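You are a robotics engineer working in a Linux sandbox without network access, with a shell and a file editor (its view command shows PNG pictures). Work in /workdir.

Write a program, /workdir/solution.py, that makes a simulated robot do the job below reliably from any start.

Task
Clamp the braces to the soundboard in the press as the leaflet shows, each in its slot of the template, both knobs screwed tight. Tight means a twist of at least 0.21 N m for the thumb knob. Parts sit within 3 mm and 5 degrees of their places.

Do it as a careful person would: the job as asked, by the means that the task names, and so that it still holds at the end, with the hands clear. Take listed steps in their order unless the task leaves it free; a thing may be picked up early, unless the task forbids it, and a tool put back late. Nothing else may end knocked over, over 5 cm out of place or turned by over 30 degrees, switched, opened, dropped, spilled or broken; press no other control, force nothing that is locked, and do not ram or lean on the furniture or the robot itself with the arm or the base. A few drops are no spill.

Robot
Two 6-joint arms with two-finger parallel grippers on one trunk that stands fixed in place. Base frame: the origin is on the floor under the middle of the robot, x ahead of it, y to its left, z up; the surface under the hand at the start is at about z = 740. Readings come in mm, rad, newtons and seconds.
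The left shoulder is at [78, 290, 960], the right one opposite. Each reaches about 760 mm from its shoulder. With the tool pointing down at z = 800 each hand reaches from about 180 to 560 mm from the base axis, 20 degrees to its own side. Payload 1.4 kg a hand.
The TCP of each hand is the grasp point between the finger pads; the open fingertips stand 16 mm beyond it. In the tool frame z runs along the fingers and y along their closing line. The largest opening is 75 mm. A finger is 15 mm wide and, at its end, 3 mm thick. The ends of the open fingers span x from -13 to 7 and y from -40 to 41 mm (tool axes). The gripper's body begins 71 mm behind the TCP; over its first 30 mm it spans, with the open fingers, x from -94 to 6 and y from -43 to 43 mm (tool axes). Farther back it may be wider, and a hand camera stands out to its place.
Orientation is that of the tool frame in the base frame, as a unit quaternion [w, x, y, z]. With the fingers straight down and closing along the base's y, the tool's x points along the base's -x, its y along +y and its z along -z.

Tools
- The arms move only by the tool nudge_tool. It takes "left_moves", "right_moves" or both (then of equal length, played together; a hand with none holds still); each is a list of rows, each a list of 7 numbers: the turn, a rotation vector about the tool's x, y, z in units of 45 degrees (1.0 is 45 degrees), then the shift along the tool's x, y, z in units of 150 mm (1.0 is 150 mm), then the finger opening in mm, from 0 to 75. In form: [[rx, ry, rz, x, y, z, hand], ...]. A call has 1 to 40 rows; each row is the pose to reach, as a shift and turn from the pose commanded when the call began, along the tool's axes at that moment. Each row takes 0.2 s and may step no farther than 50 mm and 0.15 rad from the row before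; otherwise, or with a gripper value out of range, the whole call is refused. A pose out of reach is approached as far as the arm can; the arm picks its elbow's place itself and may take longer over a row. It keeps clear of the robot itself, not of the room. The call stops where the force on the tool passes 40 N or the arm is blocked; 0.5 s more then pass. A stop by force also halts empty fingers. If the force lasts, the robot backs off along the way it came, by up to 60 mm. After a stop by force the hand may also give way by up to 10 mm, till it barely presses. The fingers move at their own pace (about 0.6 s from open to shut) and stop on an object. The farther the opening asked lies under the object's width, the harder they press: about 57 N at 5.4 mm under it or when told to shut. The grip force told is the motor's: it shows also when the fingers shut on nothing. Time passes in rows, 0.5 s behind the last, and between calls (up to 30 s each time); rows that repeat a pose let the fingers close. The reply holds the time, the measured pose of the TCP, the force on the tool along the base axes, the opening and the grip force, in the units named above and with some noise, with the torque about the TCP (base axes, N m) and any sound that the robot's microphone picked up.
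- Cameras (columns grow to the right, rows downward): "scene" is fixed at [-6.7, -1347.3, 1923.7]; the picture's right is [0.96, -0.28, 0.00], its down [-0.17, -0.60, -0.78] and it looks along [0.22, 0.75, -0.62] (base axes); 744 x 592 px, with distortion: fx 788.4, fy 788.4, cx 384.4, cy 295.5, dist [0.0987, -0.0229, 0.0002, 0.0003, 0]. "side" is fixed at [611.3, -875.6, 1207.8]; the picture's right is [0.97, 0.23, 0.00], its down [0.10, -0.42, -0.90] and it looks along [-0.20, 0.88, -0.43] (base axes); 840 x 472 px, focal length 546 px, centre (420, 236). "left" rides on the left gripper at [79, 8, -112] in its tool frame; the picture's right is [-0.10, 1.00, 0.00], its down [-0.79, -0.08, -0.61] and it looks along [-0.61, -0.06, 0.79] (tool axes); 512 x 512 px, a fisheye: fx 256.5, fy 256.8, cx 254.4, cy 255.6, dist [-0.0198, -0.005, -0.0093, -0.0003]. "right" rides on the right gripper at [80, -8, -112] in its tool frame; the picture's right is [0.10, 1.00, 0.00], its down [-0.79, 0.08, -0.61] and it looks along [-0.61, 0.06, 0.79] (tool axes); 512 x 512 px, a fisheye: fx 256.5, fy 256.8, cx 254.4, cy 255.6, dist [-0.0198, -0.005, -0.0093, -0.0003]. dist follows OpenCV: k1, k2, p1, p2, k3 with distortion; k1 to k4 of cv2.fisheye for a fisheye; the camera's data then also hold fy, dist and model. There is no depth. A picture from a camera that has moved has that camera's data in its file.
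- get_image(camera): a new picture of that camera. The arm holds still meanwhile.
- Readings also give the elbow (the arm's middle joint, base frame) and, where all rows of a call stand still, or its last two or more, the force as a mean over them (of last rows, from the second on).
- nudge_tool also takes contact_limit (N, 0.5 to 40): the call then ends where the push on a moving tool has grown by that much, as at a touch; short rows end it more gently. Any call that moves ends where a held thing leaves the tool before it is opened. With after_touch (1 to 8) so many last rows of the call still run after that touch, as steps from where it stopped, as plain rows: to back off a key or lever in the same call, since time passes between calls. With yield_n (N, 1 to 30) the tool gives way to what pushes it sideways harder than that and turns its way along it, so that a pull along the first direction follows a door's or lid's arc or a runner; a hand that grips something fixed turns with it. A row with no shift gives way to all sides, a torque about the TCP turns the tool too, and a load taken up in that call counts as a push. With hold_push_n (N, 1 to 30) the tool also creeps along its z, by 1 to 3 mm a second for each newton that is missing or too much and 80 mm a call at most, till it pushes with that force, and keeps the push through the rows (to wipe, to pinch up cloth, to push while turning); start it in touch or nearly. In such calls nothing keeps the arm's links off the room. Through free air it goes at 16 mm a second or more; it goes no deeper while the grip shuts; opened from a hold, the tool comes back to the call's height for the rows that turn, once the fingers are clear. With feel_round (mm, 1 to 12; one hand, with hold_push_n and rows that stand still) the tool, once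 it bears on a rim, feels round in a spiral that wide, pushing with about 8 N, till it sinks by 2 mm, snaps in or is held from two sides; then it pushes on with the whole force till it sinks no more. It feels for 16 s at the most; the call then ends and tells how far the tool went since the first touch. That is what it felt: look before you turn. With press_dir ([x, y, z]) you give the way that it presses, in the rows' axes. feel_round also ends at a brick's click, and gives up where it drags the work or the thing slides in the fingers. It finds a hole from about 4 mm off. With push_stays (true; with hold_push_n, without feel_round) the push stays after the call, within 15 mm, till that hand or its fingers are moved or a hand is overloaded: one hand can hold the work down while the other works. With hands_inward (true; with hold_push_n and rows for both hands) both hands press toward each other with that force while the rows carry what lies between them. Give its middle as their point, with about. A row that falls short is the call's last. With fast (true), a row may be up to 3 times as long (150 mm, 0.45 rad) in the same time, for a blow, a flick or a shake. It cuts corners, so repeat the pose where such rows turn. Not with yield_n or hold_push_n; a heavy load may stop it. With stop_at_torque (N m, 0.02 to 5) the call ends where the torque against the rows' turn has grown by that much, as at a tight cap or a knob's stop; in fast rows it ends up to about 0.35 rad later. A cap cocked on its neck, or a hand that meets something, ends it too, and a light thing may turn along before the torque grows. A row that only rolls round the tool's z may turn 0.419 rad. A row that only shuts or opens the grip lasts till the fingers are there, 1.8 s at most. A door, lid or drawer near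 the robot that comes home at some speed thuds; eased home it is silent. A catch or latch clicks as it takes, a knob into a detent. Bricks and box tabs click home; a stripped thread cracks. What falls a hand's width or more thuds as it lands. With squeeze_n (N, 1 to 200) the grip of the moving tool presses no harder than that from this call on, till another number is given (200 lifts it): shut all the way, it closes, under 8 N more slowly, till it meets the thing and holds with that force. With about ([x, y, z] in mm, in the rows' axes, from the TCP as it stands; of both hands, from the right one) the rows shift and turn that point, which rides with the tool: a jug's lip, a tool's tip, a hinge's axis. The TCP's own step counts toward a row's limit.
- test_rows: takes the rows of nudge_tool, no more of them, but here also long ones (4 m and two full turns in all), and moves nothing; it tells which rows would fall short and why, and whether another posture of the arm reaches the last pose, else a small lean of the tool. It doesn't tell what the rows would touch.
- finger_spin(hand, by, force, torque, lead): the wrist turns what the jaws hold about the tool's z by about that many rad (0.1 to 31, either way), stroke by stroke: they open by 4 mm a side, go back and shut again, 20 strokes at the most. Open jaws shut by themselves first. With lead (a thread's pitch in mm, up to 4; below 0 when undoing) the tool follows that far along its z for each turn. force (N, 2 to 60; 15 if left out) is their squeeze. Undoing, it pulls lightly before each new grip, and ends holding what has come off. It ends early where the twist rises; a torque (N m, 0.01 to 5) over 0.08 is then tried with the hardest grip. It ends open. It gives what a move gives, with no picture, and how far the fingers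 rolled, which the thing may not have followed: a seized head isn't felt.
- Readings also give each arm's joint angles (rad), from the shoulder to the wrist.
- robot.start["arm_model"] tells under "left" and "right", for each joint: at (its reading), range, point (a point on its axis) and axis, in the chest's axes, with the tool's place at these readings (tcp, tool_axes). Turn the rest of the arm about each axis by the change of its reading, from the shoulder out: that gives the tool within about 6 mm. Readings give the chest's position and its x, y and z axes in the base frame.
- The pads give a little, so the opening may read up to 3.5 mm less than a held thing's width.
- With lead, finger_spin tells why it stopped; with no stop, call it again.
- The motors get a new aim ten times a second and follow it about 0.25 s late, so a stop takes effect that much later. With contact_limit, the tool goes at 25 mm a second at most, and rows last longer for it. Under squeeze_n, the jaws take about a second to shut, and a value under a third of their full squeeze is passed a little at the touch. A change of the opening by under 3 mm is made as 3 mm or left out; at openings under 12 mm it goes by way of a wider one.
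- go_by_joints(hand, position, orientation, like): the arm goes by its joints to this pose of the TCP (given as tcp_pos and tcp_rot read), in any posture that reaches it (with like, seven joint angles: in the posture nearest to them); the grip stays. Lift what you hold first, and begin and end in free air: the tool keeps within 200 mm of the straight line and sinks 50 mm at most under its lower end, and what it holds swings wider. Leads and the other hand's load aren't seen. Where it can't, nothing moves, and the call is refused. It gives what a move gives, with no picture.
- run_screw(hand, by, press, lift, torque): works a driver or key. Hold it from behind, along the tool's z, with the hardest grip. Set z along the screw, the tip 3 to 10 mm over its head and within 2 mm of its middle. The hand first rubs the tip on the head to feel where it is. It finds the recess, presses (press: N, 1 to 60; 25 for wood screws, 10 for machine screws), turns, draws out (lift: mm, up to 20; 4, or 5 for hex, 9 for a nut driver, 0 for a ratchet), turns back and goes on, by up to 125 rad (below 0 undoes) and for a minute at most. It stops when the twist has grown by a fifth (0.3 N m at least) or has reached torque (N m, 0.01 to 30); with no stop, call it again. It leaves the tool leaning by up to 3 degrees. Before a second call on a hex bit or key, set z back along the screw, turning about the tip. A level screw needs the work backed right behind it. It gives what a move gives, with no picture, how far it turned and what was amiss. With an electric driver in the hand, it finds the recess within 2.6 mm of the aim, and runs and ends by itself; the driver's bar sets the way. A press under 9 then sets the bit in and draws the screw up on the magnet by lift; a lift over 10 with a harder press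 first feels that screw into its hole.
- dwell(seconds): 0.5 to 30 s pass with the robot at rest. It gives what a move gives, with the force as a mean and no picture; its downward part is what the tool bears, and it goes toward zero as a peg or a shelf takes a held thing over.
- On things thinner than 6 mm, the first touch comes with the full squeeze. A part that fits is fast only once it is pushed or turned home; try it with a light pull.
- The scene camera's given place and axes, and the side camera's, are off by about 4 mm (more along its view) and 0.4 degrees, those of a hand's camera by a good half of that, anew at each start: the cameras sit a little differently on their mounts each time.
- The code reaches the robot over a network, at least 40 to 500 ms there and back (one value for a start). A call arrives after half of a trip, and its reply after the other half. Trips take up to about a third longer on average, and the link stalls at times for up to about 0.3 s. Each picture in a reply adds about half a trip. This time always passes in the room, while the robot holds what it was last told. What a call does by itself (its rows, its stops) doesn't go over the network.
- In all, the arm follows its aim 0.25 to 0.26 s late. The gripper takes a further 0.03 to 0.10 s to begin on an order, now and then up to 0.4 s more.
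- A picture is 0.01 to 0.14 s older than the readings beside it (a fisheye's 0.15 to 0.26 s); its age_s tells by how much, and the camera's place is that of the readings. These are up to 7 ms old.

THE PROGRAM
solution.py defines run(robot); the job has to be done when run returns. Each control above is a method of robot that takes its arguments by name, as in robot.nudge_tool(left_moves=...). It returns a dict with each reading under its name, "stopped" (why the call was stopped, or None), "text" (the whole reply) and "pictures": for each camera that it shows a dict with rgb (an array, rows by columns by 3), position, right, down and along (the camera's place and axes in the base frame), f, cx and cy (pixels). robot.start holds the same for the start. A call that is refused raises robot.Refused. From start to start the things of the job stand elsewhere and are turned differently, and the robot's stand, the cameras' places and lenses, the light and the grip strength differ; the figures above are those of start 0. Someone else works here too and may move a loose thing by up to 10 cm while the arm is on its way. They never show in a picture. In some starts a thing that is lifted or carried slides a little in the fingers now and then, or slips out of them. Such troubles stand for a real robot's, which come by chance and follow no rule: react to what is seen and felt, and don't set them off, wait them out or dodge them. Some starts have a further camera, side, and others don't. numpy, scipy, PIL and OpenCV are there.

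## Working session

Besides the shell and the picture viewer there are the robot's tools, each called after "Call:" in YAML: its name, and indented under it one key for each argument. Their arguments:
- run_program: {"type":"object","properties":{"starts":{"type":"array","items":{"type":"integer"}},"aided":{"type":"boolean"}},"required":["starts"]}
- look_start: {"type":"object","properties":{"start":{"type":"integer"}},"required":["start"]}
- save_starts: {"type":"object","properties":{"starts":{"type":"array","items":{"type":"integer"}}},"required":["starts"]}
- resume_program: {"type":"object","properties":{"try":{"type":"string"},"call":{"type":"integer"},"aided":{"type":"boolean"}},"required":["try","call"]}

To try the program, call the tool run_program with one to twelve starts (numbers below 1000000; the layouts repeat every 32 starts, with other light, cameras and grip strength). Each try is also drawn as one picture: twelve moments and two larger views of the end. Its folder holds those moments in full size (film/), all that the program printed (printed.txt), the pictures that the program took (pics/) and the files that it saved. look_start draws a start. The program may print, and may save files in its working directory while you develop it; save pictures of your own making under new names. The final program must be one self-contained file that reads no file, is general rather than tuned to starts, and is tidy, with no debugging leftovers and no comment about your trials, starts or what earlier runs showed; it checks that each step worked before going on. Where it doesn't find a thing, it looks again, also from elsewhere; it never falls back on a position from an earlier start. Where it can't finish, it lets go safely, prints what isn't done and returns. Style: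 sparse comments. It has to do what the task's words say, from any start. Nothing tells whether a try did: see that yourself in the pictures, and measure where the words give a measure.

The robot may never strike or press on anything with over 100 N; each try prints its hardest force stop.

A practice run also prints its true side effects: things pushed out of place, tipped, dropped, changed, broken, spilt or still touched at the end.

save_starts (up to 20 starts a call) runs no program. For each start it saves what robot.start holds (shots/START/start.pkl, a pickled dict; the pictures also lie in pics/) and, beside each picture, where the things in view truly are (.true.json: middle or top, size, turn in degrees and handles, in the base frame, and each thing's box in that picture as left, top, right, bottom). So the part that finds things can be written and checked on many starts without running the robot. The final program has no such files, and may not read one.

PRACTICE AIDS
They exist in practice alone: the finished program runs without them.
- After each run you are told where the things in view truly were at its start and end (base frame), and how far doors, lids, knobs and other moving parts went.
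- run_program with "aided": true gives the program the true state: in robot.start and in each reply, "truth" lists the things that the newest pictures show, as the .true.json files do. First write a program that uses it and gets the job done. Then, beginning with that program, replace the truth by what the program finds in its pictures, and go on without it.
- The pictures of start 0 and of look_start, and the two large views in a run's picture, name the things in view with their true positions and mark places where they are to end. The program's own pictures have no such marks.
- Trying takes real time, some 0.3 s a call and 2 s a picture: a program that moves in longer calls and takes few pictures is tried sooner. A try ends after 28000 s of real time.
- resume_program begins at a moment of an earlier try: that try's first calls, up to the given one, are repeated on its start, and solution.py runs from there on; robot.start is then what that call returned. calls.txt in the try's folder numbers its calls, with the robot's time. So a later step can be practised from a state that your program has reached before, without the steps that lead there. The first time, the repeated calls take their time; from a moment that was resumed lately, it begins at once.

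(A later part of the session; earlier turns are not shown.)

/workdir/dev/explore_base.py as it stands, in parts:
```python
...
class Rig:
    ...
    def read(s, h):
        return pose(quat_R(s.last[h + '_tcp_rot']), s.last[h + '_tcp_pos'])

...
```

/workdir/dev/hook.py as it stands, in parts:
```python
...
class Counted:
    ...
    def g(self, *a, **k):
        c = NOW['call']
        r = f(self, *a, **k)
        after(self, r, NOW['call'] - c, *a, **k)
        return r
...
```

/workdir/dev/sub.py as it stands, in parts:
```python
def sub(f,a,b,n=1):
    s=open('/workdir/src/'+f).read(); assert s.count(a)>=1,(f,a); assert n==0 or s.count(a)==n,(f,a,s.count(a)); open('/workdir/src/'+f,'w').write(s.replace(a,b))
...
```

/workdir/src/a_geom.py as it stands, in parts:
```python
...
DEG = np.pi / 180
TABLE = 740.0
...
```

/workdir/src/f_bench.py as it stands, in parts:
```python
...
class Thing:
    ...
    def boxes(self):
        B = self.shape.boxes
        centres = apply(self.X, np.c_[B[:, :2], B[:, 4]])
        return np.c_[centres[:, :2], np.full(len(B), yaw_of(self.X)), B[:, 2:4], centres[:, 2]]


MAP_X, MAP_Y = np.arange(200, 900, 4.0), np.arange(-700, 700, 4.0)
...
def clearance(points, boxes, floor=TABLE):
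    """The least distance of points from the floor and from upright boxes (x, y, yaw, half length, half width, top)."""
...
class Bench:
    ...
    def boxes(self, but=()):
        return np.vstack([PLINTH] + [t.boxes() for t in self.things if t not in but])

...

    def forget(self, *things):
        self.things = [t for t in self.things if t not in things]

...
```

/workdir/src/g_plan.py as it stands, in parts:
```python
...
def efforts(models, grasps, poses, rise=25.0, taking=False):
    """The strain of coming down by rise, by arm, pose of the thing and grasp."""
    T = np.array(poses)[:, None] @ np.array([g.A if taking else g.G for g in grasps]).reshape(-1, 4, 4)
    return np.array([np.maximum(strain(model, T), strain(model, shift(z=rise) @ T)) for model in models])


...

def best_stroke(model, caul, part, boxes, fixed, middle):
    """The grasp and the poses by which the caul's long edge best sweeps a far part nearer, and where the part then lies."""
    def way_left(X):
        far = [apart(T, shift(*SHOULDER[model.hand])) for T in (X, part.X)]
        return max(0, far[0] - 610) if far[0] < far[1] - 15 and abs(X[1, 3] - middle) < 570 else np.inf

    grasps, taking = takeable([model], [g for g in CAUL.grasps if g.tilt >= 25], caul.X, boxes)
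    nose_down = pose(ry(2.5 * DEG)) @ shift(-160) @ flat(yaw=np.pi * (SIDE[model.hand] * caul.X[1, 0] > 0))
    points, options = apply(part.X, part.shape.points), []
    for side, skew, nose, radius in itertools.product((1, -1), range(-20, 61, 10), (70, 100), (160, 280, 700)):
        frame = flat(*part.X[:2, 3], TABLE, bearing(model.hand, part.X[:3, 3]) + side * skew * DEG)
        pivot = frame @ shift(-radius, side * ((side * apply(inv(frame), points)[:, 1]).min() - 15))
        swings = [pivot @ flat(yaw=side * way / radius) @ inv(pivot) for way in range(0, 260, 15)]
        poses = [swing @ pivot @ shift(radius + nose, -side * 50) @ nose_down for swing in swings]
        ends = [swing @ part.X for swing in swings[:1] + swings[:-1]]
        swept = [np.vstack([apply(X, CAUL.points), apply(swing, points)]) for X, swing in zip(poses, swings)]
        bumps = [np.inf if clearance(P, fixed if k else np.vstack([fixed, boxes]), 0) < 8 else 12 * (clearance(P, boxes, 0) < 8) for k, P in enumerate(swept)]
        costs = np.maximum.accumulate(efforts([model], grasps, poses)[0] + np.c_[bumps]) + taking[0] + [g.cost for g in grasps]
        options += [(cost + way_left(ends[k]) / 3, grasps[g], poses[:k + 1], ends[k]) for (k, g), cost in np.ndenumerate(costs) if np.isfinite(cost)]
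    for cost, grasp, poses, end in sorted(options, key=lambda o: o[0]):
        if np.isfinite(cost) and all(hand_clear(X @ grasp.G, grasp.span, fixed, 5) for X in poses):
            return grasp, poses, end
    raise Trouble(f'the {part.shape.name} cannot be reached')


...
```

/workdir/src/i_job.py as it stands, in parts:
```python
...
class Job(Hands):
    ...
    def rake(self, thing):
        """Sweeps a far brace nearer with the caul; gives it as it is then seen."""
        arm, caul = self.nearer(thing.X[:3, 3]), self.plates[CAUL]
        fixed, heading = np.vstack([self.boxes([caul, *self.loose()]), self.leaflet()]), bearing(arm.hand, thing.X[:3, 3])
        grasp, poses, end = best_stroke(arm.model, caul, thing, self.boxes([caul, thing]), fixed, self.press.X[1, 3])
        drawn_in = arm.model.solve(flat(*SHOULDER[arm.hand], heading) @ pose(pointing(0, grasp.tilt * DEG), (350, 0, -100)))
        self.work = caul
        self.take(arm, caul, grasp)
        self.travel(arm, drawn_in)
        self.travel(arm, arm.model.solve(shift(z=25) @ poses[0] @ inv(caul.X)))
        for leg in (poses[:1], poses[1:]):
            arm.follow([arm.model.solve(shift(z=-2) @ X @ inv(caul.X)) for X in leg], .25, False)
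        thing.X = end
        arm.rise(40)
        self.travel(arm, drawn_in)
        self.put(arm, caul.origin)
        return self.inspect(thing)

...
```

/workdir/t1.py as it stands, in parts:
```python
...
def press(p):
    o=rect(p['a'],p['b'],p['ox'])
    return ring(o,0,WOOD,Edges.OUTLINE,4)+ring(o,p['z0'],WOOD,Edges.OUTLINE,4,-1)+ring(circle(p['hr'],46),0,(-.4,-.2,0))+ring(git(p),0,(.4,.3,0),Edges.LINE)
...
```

```bash
cd /workdir; cat dev/matview.py; cat dev/rakeplan.py; ls runs/055_start1 | head -30; cat dev/hook.py | head -120
```

```text
exec(open('/workdir/dev/st.py').read())
out=[]
for p in sys.argv[1:]:
    b=ck(p); im=np.dstack([b.mat*120]*3).astype(np.uint8)
    im=cv2.resize(im,None,fx=2,fy=2,interpolation=0)
    for B in np.vstack([b.boxes(),b.leaflet()]):
        P=rect(2*B[3],2*B[4],B[0],B[1],B[2]); cv2.polylines(im,[np.round((P-[200,-700])/2).astype(np.int32)],True,(0,255,255),1)
    im=im[::-1].copy(); cv2.putText(im,p[:13],(2,12),0,.45,(0,0,255)); out.append(im)
cv2.imwrite('/tmp/a.png',np.hstack(out))
exec(open('/workdir/dev/st.py').read())
import time
b=ck(sys.argv[1]); rng=np.random.default_rng(1)
caul=b.plates[CAUL]; model=b.arms['right'].model
print('press',b.press.X[:2,3],[ (t.shape.name[:4],t.X[:2,3].round()) for t in b.loose()])
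far=max(b.loose('cross brace'),key=lambda t:apart(t.X,shift(*SHOULDER['right']))); b.forget(far)
n=0
while n<int(sys.argv[2]):
    a=rng.uniform(0,2*np.pi); d=rng.uniform(55,100)
    X=shift(d*np.cos(a),d*np.sin(a))@far.X@flat(yaw=rng.uniform(-.1,.1)*(n%2==0)+rng.uniform(0,3.14)*(n%2))
    part=Thing(UPRIGHT['cross brace'],X); r=apart(X,shift(*SHOULDER['right']))
    if r<680: continue
    n+=1; t=time.time()
    others=b.loose(); fixed=np.vstack([b.boxes(others+[caul]),b.leaflet()]); loose=np.vstack([o.boxes() for o in others])
    tag=f'{X[:2,3].round()} r {r:.0f} off {((yaw_of(X)-bearing("right",X[:3,3]))/DEG+90)%180-90:.0f}'
    try:
        g,poses,end=best_stroke(model,caul,part,b.boxes([caul]),fixed,b.press.X[1,3])
        q0,q1=[model.solve(P@g.G)/DEG for P in (poses[0],poses[-1])]
        print(tag,'->',end[:2,3].round(),f'r {apart(end,shift(*SHOULDER["right"])):.0f} tilt {g.tilt} x {apply(g.G,(2,0,14))[0]:.0f} n {len(poses)}',q0.round(),q1.round(),f'loose {min(clearance(apply(P,CAUL.points),loose,0) for P in poses):.0f} {time.time()-t:.1f}s')
        arm=b.arms['right']; held=Thing(CAUL,inv(g.G)); held.grasp=g; arm.held=held; arm.opening=22.; b.forget(caul)
        def din(X):
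            out=(X@g.G)[:2,3]-SHOULDER['right'][:2]; return model.solve(shift(*350*unit(out)-out,80)@X@g.G)
        W=[model.solve(shift(z=55)@caul.X@g.G),din(poses[0]),model.solve(shift(z=25)@poses[0]@g.G),model.solve(shift(z=40)@poses[-1]@g.G),din(poses[-1]),model.solve(shift(z=14)@caul.X@g.G)]
        W[1]=W[4]=model.solve(flat(*SHOULDER['right'],bearing('right',X[:3,3]))@pose(pointing(0,g.tilt*DEG),(350,0,-100)))
        for qa,qb in (W[0:2],W[1:3],W[3:5],W[4:6]):
            arm.q=qa; got=[]; arm.send=lambda path,pace: got.extend(path); b.travel(arm,qb)
            P=[qa]+got; way=np.vstack([np.linspace(u,v,12) for u,v in zip(P,P[1:])])
            Ts=[model.tool(np.clip(q,Q_MIN,Q_MAX)) for q in way]
            print('  | top',round(max(T[2,3] for T in Ts)-TABLE),'elbow',round(way[:,2].min()/DEG),round(way[:,2].max()/DEG),'clear',round(min(clearance(apply(T@held.X,CAUL.points),np.vstack([b.boxes(),b.leaflet()]),0) for T in Ts)),'tilt',round(max(tilt_of(T@held.X) for T in Ts)/DEG),end='')
        print(); b.things.append(caul)
    except Trouble as e: print(tag,'NONE')
calls.txt
film
film.png
log.txt
pics
printed.txt
rec.pkl
solution.py


import pickle, time, os, copy, traceback
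np.set_printoptions(precision=2, suppress=True, linewidth=170)
REC = {'pics': [], 'calls': [], 'notes': []}
_look, _note = Arm.look, Arm.note
NOW = {'t': 0.0, 'call': 0, 'reply': None}


def say(*a):
    with open('log.txt', 'a') as f:
        print(f"[{NOW['t']:.0f}s c{NOW['call']} p{len(REC['pics']) - 1}]", *a, file=f)


def look_(self):
    pic = _look(self)
    REC['pics'].append(dict(hand=self.hand, q=pic.q, T=pic.T, cov=pic.cov, width=self.width, mount=self.model.mount, eye=self.model.eye(),
                            gains=self.gains, f=pic.f, c=pic.c, k=pic.k, t=NOW['t'], call=NOW['call'], fits=[], truth=NOW.get('truth')))
    pic.rec = REC['pics'][-1]
    return pic


def note_(self, reply):
    _note(self, reply)
    NOW['t'], NOW['reply'] = reply['t'], reply
    REC['calls'].append((self.hand, reply['t'], self.q.copy(), getattr(self, 'aim', self.q).copy(), self.width, reply[self.hand + '_force'], reply[self.hand + '_ft_torque'], NOW['call'], self.model.tool(self.q)))
    for line in reply.get('text', '').split('\n'):
        if 'sound' in line or 'heard' in line:
            say(line)


Arm.look, Arm.note = look_, note_
_fit = Fit.__init__


def fit_(self, pic, E, guess, cov, reach=None):
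    _fit(self, pic, E, guess, cov, reach)
    if hasattr(pic, 'rec'):
        pic.rec['fits'].append(dict(E=len(E.P), top=round(float(E.P[:, 2].max()), 1), guess=guess, cov=cov, C=self.C, good=self.good, share=self.share))


Fit.__init__ = fit_


class Counted:
    def __init__(self, robot):
        self.robot, self.start, self.Refused = robot, robot.start, robot.Refused

    def __getattr__(self, name):
        f = getattr(self.robot, name)

        def call(**kw):
            r = f(**kw)
            NOW['call'] += 1
            if 'truth' in r:
                NOW['truth'] = r['truth']
            return r
        return call


def dump():
    pickle.dump(REC, open('rec.pkl', 'wb'))


def freeze(o, memo):
    if isinstance(o, Shape):
        return ('@shape', o.name, o.top)
    if isinstance(o, Counted):
        return ('@robot',)
    if isinstance(o, Picture):
        return ('@pic', cv2.imencode('.jpg', np.clip(o.img * .8, 0, 255).astype(np.uint8), [1, 95])[1], {k: v for k, v in o.__dict__.items() if k not in ('img', 'rec')})
    if isinstance(o, (list, tuple)):
        return type(o)(freeze(v, memo) for v in o)
    if isinstance(o, dict):
        return {freeze(k, memo): freeze(v, memo) for k, v in o.items()}
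    if type(o).__name__ in globals() and hasattr(o, '__dict__'):
        if id(o) in memo:
            return ('@ref', id(o))
        memo.add(id(o))
        return ('@obj', id(o), type(o).__name__, freeze(o.__dict__, memo))
    return o


def thaw(o, memo, robot):
    if isinstance(o, tuple) and o and isinstance(o[0], str) and o[0][:1] == '@':
        if o[0] == '@shape':
            return next(s for s in [v for v in globals().values() if isinstance(v, Shape)] + [*UPRIGHT.values(), *LYING.values()] if (s.name, s.top) == o[1:])
        if o[0] == '@pic':
            pic = object.__new__(Picture)
            pic.__dict__.update(o[2], img=cv2.imdecode(o[1], 1).astype(np.float32) / .8)
            return pic
        if o[0] == '@robot':
            return robot
        if o[0] == '@ref':
            return memo[o[1]]
        memo[o[1]] = new = object.__new__(globals()[o[2]])
        new.__dict__.update(thaw(o[3], memo, robot))
        if 'mat' in new.__dict__:
            new.mat = np.pad(new.mat, ((0, 0), (0, len(MAP_X) - new.mat.shape[1])), mode='edge')
        return new
    if isinstance(o, (list, tuple)):
        return type(o)(thaw(v, memo, robot) for v in o)
    if isinstance(o, dict):
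        return {thaw(k, memo, robot): thaw(v, memo, robot) for k, v in o.items()}
    return o


def checkpoint(b, name):
    pickle.dump((NOW['call'], freeze(b, set())), open(f'ck_{name}.pkl', 'wb'))



def restored(robot, cls):
    robot = Counted(robot)
    if 'STATE' not in globals():
        return cls(robot), True
    import base64, zlib
    NOW['call'], state = pickle.loads(zlib.decompress(base64.b64decode(STATE)))
    b = thaw(state, {}, robot)
    b.__class__ = cls
```

```bash
cd /workdir; python dev/matview.py runs/052_start271/ck_5.pkl runs/052_start277/ck_5.pkl runs/052_start286/ck_5.pkl runs/052_start285/ck_5.pkl 2>&1 | tail -3; ls runs/052_start271
```

```text
    b=ck(p); im=np.dstack([b.mat*120]*3).astype(np.uint8)
  File "<string>", line 6, in ck
FileNotFoundError: [Errno 2] No such file or directory: '/workdir/runs/runs/052_start271/ck_5.pkl'
calls.txt
ck_1.pkl
ck_10.pkl
ck_11.pkl
ck_12.pkl
ck_13.pkl
ck_14.pkl
ck_15.pkl
ck_16.pkl
ck_17.pkl
ck_2.pkl
ck_3.pkl
ck_4.pkl
ck_5.pkl
ck_6.pkl
ck_7.pkl
ck_8.pkl
ck_9.pkl
film
film.png
log.txt
pics
printed.txt
rec.pkl
solution.py
```

View /tmp/a.png

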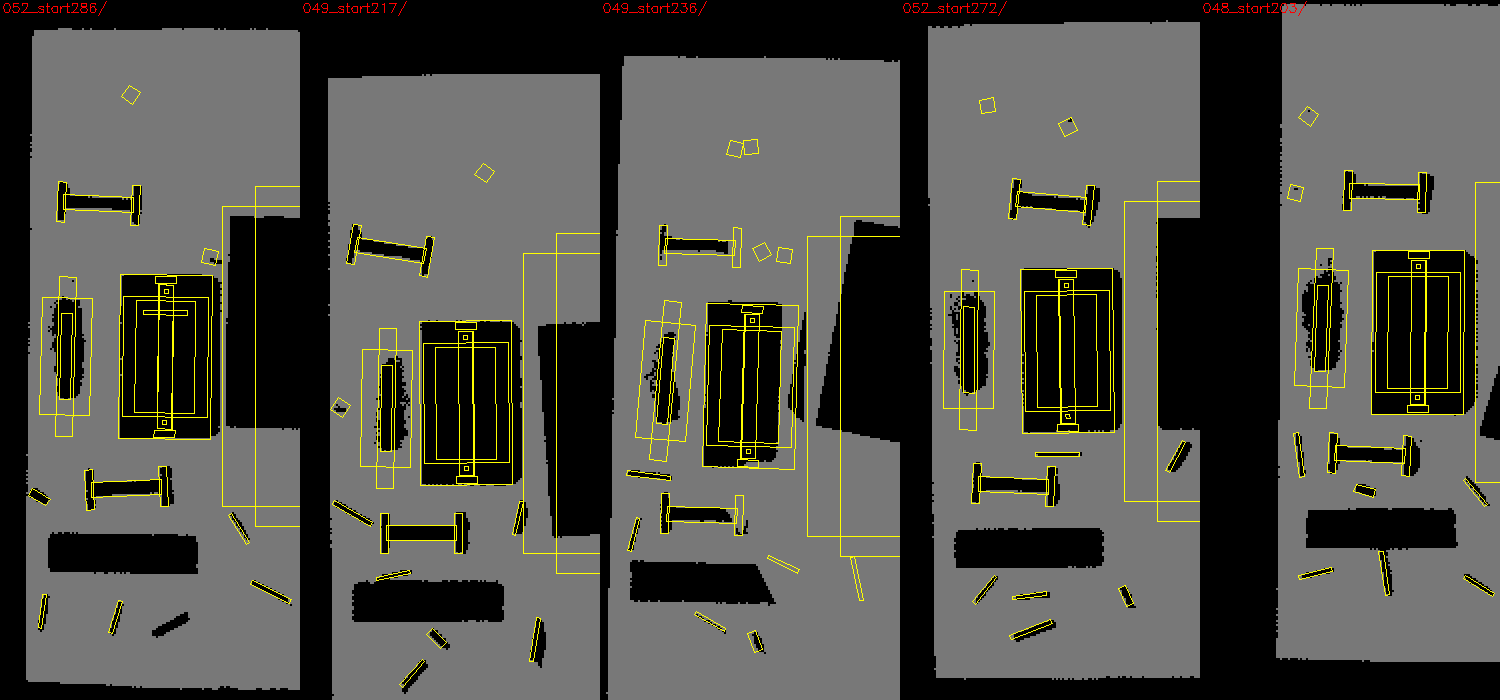

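```bash
cd /workdir; cat dev/st.py; cat src/c_shapes.py | sed -n 1,164p
```

```text
exec(open('/workdir/dev/ck.py').read())
_l=open('/workdir/dev/load.py').read(); exec(_l[_l.index('def load'):])
import re,ast
def cases(runs):
    out=[]
    for d in sorted(sum([glob.glob(f'/workdir/runs/{r}_start*') for r in runs],[])):
        run=d.split('/')[-1]; R=pickle.load(open(d+'/rec.pkl','rb')); L=open(d+'/log.txt').read().split('\n'); done=0; seen=[]
        for k,l in enumerate(L):
            done+='] done ' in l
            m=re.search(r"c(\d+) p(\d+)\] STRAY '(.*)' (\[.*?\]) (\[.*\]) TRUTH",l)
            if m:
                p=int(m[2]); name=m[3]; point=np.array(ast.literal_eval(m[4]))
                def tr(i): return [t for t in R['pics'][i]['truth'] or [] if t['name']==name]
                T={tuple(np.round(t['centre'])):t for i in range(p-2,min(p+2,len(R['pics']))) for t in tr(i) if not (abs(t['centre'][2]-774)<1 and t['tilt']<3)}
                out.append(dict(run=run,p=p,name=name,point=point,found=ast.literal_eval(m[5]),truth=list(T.values()),done=done,call=int(m[1])))
    return out
def targets(runs):
    seen=set(); out=[]; cache={}
    for c in cases(runs):
        R=cache.setdefault(c['run'],None) or pickle.load(open(f"/workdir/runs/{c['run']}/rec.pkl",'rb')); cache[c['run']]=R
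        for t in R['pics'][c['p']]['truth'] or []:
            P=np.array(t['centre']); key=(c['run'],tuple(np.round(P/6)))
            if t['name']==c['name'] and not (t['tilt']<2 and abs(P[2]-748)<1) and not (abs(P[2]-774)<1 and t['tilt']%180<3) and key not in seen and np.linalg.norm(P[:2]-c['point'][:2])<175:
                seen.add(key); out.append(dict(c,P=P,tilt=t['tilt'],hit=any(np.linalg.norm(np.array(f[1])-P)<14 for f in c['found'])))
    return out


# The gripper

MOUNT = {'left': twist([-0.4965, -0.5479, 1.6022, 79.5, 7.6, -112.1]), 'right': twist([-0.5336, -0.4842, 1.4160, 79.7, -7.8, -112.2])}
FINGER = np.array([[16, -3, 2.6], [6, -12, 4.5], [-12, -29, 8], [-36, -52, 18], [-45, -92, 22], [-71, -92, 25]])  # z, back edge, thickness


def box_points(low, high, step):
    axes = [np.linspace(a, b, max(2, round((b - a) / step) + 1)) for a, b in zip(low, high)]
    P = np.stack(np.meshgrid(*axes), -1).reshape(-1, 3)
    return P[(np.isclose(P, low) | np.isclose(P, high)).any(1)]


def finger_lumps(width):
    lumps = []
    for side in (1, -1):
        for a, b in zip(FINGER, FINGER[1:]):
            levels = np.linspace(a, b, 4)
            lumps.append(np.array([(x, side * (width / 2 + y), z) for z, back, thick in levels
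                                   for x in np.linspace(back, 7, 4) for y in (0, thick)]))
    return lumps


BODY = [box_points((-94, -44, -101), (7, 44, -66), 15), box_points((-75, -30, -190), (-13, 30, -101), 30)]
CAMERA = np.vstack([apply(mount, box_points((-10, -10, -22), (10, 10, 0), 11)) for mount in MOUNT.values()])


def finger_edges(width):
    edges = []
    for side in (1, -1):
        def at(x, y, z):
            return x, side * (width / 2 + y), z
        for a, b, n, out in ((at(6.7, 3.5, 11.5), at(6.7, 7.1, -9), 10, (0, side, 0)), (at(6.7, 11.7, -21.5), at(6.7, 23, -48.5), 10, (0, side, 0)),
                             (at(6.7, .6, 15.2), at(6.7, 1.4, 15.2), 3, UP), (at(-18, 0, -1), at(-38, 1.55, -21.6), 8, (0, -side, 0))):
            edges.append(stroke(a, b, n, (.6, 0, -.8), out, (-.3, -.6, -.1)))
    return sum(edges[1:], edges[0])


def white_balance(pic, hand):
    """Channel gains that take out a hand camera's colour cast, going by the grey of the gripper's body."""
    body = pic.img[cv2.erode(pic.shadow(BODY[:1], inv(MOUNT[hand])), np.ones((25, 25))) & pic.free > 0]
    grey = body[body.max(1) < 1.6 * np.median(body.max(1))].mean(0)
    return np.array([1.05, 1.0, .92]) * grey[1] / grey


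def pointing(heading, tilt=0.0, lean=0.0):
    """Tool axes: fingers down with the camera behind, tipped ahead by tilt and to the left by lean."""
    return rz(heading) @ ry(-tilt) @ rx(lean) @ DOWN


# The things

def eared(a, b, r, tip, half, ear_r):
    """Outline of a plate with round corners and an ear at each end."""
    arc = circle(1, n=24)[:7]
    quarter = np.vstack([[tip - ear_r, half - ear_r] + ear_r * arc, [a, half], [a - r, b - r] + r * arc])
    upper = np.vstack([quarter, quarter[::-1] * [-1, 1]])
    return np.vstack([upper, -upper])


def guitar():
    radii = np.array([118.1, 118.8, 119.3, 118.7, 113.9, 102.7, 84.8, 67.5, 59.6, 55.9, 55.0, 56.1, 59.6, 66.2, 75.1, 86.4, 97.7,
                      107.5, 115.4, 120.7, 122.7, 122.2, 120.5, 119.2, 118.6])
    radii = np.r_[radii, radii[-2::-1]]
    spline = CubicSpline(np.linspace(0, 240, len(radii)), radii, bc_type='periodic')
    return spline(np.arange(240))[:, None] * circle(1, n=240)


def tabbed(body, tip, half):
    upper = body[body[:, 1] > half + 1.5]
    upper = np.vstack([[tip, half], [upper[0, 0], half], upper, [upper[-1, 0], half], [-tip, half]])
    return np.vstack([upper, upper[::-1] * [1, -1]])


def slices(outline, z0, z1, step=12.0):
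    """A plate cut into convex lumps."""
    p = np.vstack([resample(outline, 2.0)[0], outline])
    cuts = np.linspace(p[:, 0].min(), p[:, 0].max(), 2 + int(np.ptp(p[:, 0]) / step))
    strips = [p[(p[:, 0] >= a - 1) & (p[:, 0] <= b + 1)] for a, b in zip(cuts, cuts[1:])]
    return [np.vstack([lifted(s, z0), lifted(s, z1)]) for s in strips]


class Shape:
    """Edges to fit, lumps that hide what is behind, and boxes (x, y, half length, half width, top) to keep clear of."""

    def __init__(self, name, edges, lumps, boxes, outline, top, holes=(), weight=.1, squeeze=30):
        self.name, self.edges, self.lumps, self.boxes = name, edges, lumps, np.array(boxes, float)
        self.outline, self.top, self.holes, self.weight, self.squeeze = outline, top, holes, weight, squeeze
        self.grasps, self.rough = [], []
        self.points = np.vstack([box_points((x - a, y - b, 0), (x + a, y + b, z), 18) for x, y, a, b, z in boxes])
        self.ends = np.outer([1, -1], [np.clip(outline[:, 0].max(), 20, STUD) if name != 'caul' else STUD, 0, 0])


STUD, STUD_TOP, THREAD_TOP, SHANK_TOP, CAUL_LEVEL, CAUL_TOP = 131.0, 45.0, 35.5, 23.7, 18.0, 28.0
TIGHT = .33  # N m beyond the wrist's friction, well over the .21 that is asked
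FOOT = (1.0, 1.5)  # inset and height of the chamfer round a brace's foot
WOOD, PALE = (1, -1, 0), (.7, -.3, 0)
SOUND_HOLE = circle(23, 46)
HOLES = np.array([(STUD, 0, 0), (-STUD, 0, 0)])
STUD_HOLES = [circle(4.4, STUD), circle(4.4, -STUD)]
CAUL_HANDLE = rounded((170.6, 22.1, 24.3), UP * 21.75, 4, (1, -.5, -.5))
SLOTS = {'cross brace': [flat(88, 0, 0, 90 * DEG), flat(10, 0, 0, 90 * DEG)],
         'fan brace': [flat(-45, -34, 0, 7 * DEG), flat(-45, 0), flat(-45, 34, 0, -7 * DEG)],
         'tail block': [flat(-100, 0, 0, 90 * DEG)]}
SIZES = {'cross brace': (88, 9, 16), 'fan brace': (68, 7, 16), 'tail block': (40, 16, 16)}


def press_shape():
    outline = rect(328, 184)
    edges = ring(rect(327.8, 183.4), -1.25, WOOD, Edges.OUTLINE, 4) + ring(rect(327, 182.7), -21.5, WOOD, Edges.OUTLINE, 4, -1.0)
    edges += ring(circle(23.2, 46), 0, (-.4, -.2, 0)) + ring(guitar(), 0, (.4, .3, 0), Edges.LINE)
    boxes = [(0, 0, 164, 92, 0)] + [(s * x, 0, a, b, top) for s in (1, -1) for x, a, b, top in ((STUD, 4, 4, STUD_TOP), (154, 7, 21, 18))]
    return Shape('press', edges, slices(outline, -21, 0, 40), boxes, outline, 0, [SOUND_HOLE])


def board_shape():
    outline = tabbed(guitar(), 144, 14.1)
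    edges = prism(outline, 0, 2, PALE) + ring(circle(22.9, 46.2)[::-1], 2, (.4, .2, 0), step=2.5)
    for hole in STUD_HOLES:
        edges += ring(hole[::-1], 2, (.5, 0, 0), step=1.5)
    return Shape('soundboard', edges, slices(outline, 0, 2), [(0, 0, 120, 85, 2), (0, 0, 144, 14, 2)], outline, 2, [SOUND_HOLE], .5, 25)


def template_shape():
    outline, bright = eared(112, 60, 12.3, 144, 15, 5), (1, -.7, -.2)
    holes = [SOUND_HOLE] + [rect(SIZES[name][0] + 1.4, SIZES[name][1] + 1.4, *S[:2, 3], yaw_of(S)) for name in SLOTS for S in SLOTS[name]]
    edges = ring(outline, 7, bright)
    for hole in holes + STUD_HOLES:
        edges += ring(hole[::-1], 7, bright, step=2.5)
    return Shape('template', edges, slices(outline, 0, 7), [(0, 0, 112, 60, 7), (0, 0, 144, 15, 7)], outline, 7, holes, 1.8, 55)


def caul_shape():
    handle, haze = rect(170.5, 22), (.8, -.5, .6)
    edges = prism(eared(117.2, 50, 12.4, 160.4, 17, 5), 0, 9.8, haze) + CAUL_HANDLE
    for hole in STUD_HOLES:
        edges += ring(hole[::-1], 9.8, haze, step=1.5)
    boxes = [(0, 0, 117, 50, 10), (0, 0, 160, 17, 10), (0, 0, 86, 11, 34)]
    return Shape('caul', edges, slices(handle, 10, 34, 30), boxes, handle, 30, weight=3.0, squeeze=55)


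def block_shape(name, a, b, h):
    outline, hue = rect(a, b), (1, -.55, -.1)
    edges = block(a, b, h - .2, FOOT, hue) if h >= b else block(a, b - .8, h - .2, (.1, .3), hue)
    return Shape(name, edges, [np.vstack([lifted(outline, 0), lifted(outline, h)])], [(0, 0, a / 2, b / 2, h)], outline, h, squeeze=40)


def knob_shape():
    outline = circle(15.7, n=12)
    edges = moulded(circle(14.95), [(0, 5.9), (0, 15.3), (1.5, 17)], (.4, -1, .3), 1.5) + ring(circle(4.1)[::-1], 17, (.3, .3, .3), step=1.0)
    return Shape('knob', edges, [np.vstack([lifted(outline, 0), lifted(outline, 17)])], [(0, 0, 14, 14, 17)], outline, 17)


def rest_shape():
    outline = rect(164, 80, -15)
    return Shape('rest', None, slices(outline, 0, 24, 60), [(59, 0, 8, 40, 24), (-89, 0, 8, 40, 24), (-15, 0, 70, 15, 10)], outline, 24)


PRESS, BOARD, TEMPLATE, CAUL, KNOB, REST = press_shape(), board_shape(), template_shape(), caul_shape(), knob_shape(), rest_shape()
UPRIGHT = {name: block_shape(name, a, b, h) for name, (a, b, h) in SIZES.items()}
LYING = {name: block_shape(name, a, h, b) for name, (a, b, h) in SIZES.items() if b < h}
LANDMARKS = {PRESS: PRESS.edges, TEMPLATE: TEMPLATE.edges, CAUL: CAUL_HANDLE}
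SMALL = [KNOB, *UPRIGHT.values(), *LYING.values()]
```

```bash
cd /workdir; cp -r src old/src_ctx16a; cat > /tmp/e.py <<'EOF'
exec(open('dev/sub.py').read())
sub('f_bench.py', """    def forget(self, *things):""", """    def slabs(self):
        \"\"\"Flat boxes round the broad patches on the mat, such as the empty holder.\"\"\"
        broad = cv2.morphologyEx(np.uint8(~self.mat), cv2.MORPH_OPEN, np.ones((13, 13), np.uint8))
        patches = map(cv2.minAreaRect, cv2.findContours(broad, cv2.RETR_LIST, cv2.CHAIN_APPROX_SIMPLE)[0])
        return np.reshape([(MAP_X[0] + 4 * x, MAP_Y[0] + 4 * y, a * DEG, 2 * w, 2 * h, TABLE) for (x, y), (w, h), a in patches if w * h < 2500], (-1, 6))

    def forget(self, *things):""")
sub('g_plan.py', "def best_stroke(model, caul, part, boxes, fixed, middle):", "def best_stroke(model, caul, part, boxes, fixed, slabs, middle):")
sub('g_plan.py', """        bumps = [np.inf if clearance(P, fixed if k else np.vstack([fixed, boxes]), 0) < 8 else 12 * (clearance(P, boxes, 0) < 8) for k, P in enumerate(swept)]
        costs = np.maximum.accumulate(efforts([model], grasps, poses)[0] + np.c_[bumps]) + taking[0] + [g.cost for g in grasps]
""", """        bumps = [np.inf if clearance(P, fixed if k else np.vstack([fixed, boxes]), 0) < 8 else 12 * (clearance(P, boxes, 0) < 8) for k, P in enumerate(swept)]
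        drag = np.cumsum([2.5 * (clearance(P, slabs, 0) < 8) for P in swept])
        costs = np.maximum.accumulate(efforts([model], grasps, poses)[0] + np.c_[bumps]) + np.c_[drag] + taking[0] + [g.cost for g in grasps]
""")
sub('i_job.py', "self.boxes([caul, thing]), fixed, self.press.X[1, 3])", "self.boxes([caul, thing]), fixed, self.slabs(), self.press.X[1, 3])")
EOF
python /tmp/e.py; ./mk.sh x7; sed -i 's/b.boxes(\[caul\]),fixed,b.press/b.boxes([caul]),fixed,b.slabs(),b.press/; s/^print(.press./print(b.slabs().round(1)); print("press"/' dev/rakeplan.py; python dev/rakeplan.py 052_start286/ck_5.pkl 8 | grep -v '|'; python dev/rakeplan.py 049_start217/ck_5.pkl 8 | grep -v '|'
```

```text
2349 solution.py
[[ 334.    16.     1.6   64.    26.   740. ]
 [ 442.  -410.     1.6   38.   146.   740. ]]
press [529.74 -14.97] [('fan ', array([ 284., -524.])), ('fan ', array([ 430., -535.])), ('cros', array([ 535., -548.])), ('fan ', array([ 677., -359.])), ('tail', array([ 278., -295.])), ('cros', array([ 740., -485.])), ('knob', array([619., 185.])), ('knob', array([461., 510.]))]
[ 789. -430.] r 741 off -20 -> [ 710. -236.] r 653 tilt 50 x -70 n 16 [-28.  69.  51.  16.  63. -27.] [-15.  50.  89.   0.  59. -32.] loose -3 2.0s
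[ 741. -552.] r 726 off -10 -> [ 666. -345.] r 608 tilt 50 x -45 n 17 [-32.  66.  58.   7.  74. -14.] [-24.  67.  53.  31.  49. -53.] loose -4 2.1s
[ 825. -506.] r 793 off -11 -> [ 794. -269.] r 734 tilt 50 x -70 n 18 [-28.  71.  49.  12.  73. -15.] [-11.  57.  77.  -1.  70. -18.] loose -3 2.1s
[ 793. -401.] r 740 off 2 -> [ 726. -252.] r 668 tilt 50 x -20 n 13 [-19.  68.  55.   8.  75. -13.] [-13.  70.  48.  25.  54. -40.] loose -3 1.9s
[ 817. -465.] r 775 off -15 -> [ 743. -243.] r 685 tilt 50 x -45 n 18 [-20.  64.  63.   2.  84.  -4.] [-14.  73.  41.  30.  53. -42.] loose -3 1.7s
[ 782. -551.] r 764 off -52 -> [ 717. -323.] r 657 tilt 50 x -70 n 18 [-29.  64.  63.   3.  82.  -6.] [-23.  71.  45.  30.  52. -44.] loose -3 2.0s
[ 795. -411.] r 744 off -16 -> [ 652. -584.] r 657 tilt 50 x -45 n 17 [  7.  72.  46.  17. 115.  27.] [ -7.  51.  87.  -1. 119.  31.] loose -3 1.9s
[ 773. -400.] r 720 off -4 -> [ 693. -241.] r 636 tilt 50 x -20 n 14 [-18.  71.  49.  11.  75. -13.] [-11.  69.  50.  25.  54. -41.] loose -3 2.0s
[[ 454.  -504.     1.6   40.   146.   740. ]]
press [ 531.76 -107.56] [('cros', array([ 304., -328.])), ('cros', array([ 669., -580.])), ('fan ', array([ 385., -452.])), ('fan ', array([ 424., -648.])), ('tail', array([ 472., -578.])), ('fan ', array([ 634., -337.])), ('knob', array([ 280., -116.])), ('knob', array([568., 353.]))]
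[ 717. -526.] r 695 off -84 -> [ 704. -482.] r 669 tilt 50 x -20 n 5 [-37.  72.  47.  20.  62. -27.] [-35.  72.  45.  26.  56. -37.] loose 18 1.0s
[ 669. -648.] r 701 off -73 -> [ 639. -530.] r 623 tilt 50 x -45 n 10 [-49.  67.  56.  16.  61. -29.] [-46.  71.  46.  37.  48. -54.] loose 11 2.0s
[ 754. -601.] r 756 off -75 -> [ 731. -482.] r 695 tilt 50 x -70 n 10 [-40.  64.  63.   8.  70. -18.] [-38.  70.  48.  27.  54. -40.] loose 32 1.7s
[ 721. -497.] r 690 off -62 NONE
[ 745. -561.] r 733 off -79 -> [ 728. -484.] r 692 tilt 50 x -70 n 7 [-33.  57.  77.  -2.  80.  -8.] [-36.  71.  47.  24.  57. -35.] loose 9 1.5s
[ 711. -646.] r 737 off 64 -> [ 683. -483.] r 649 tilt 50 x -70 n 13 [-43.  65.  60.   9.  71. -17.] [-39.  70.  48.  31.  51. -46.] loose 28 1.7s
[ 724. -507.] r 695 off -80 -> [ 714. -478.] r 678 tilt 50 x -45 n 4 [-35.  73.  44.  22.  62. -27.] [-34.  74.  42.  26.  57. -34.] loose 24 1.2s
[ 726. -654.] r 755 off 14 -> [ 705. -464.] r 665 tilt 50 x -45 n 15 [-40.  65.  60.   8.  73. -15.] [-35.  72.  44.  35.  50. -49.] loose 16 1.7s
```

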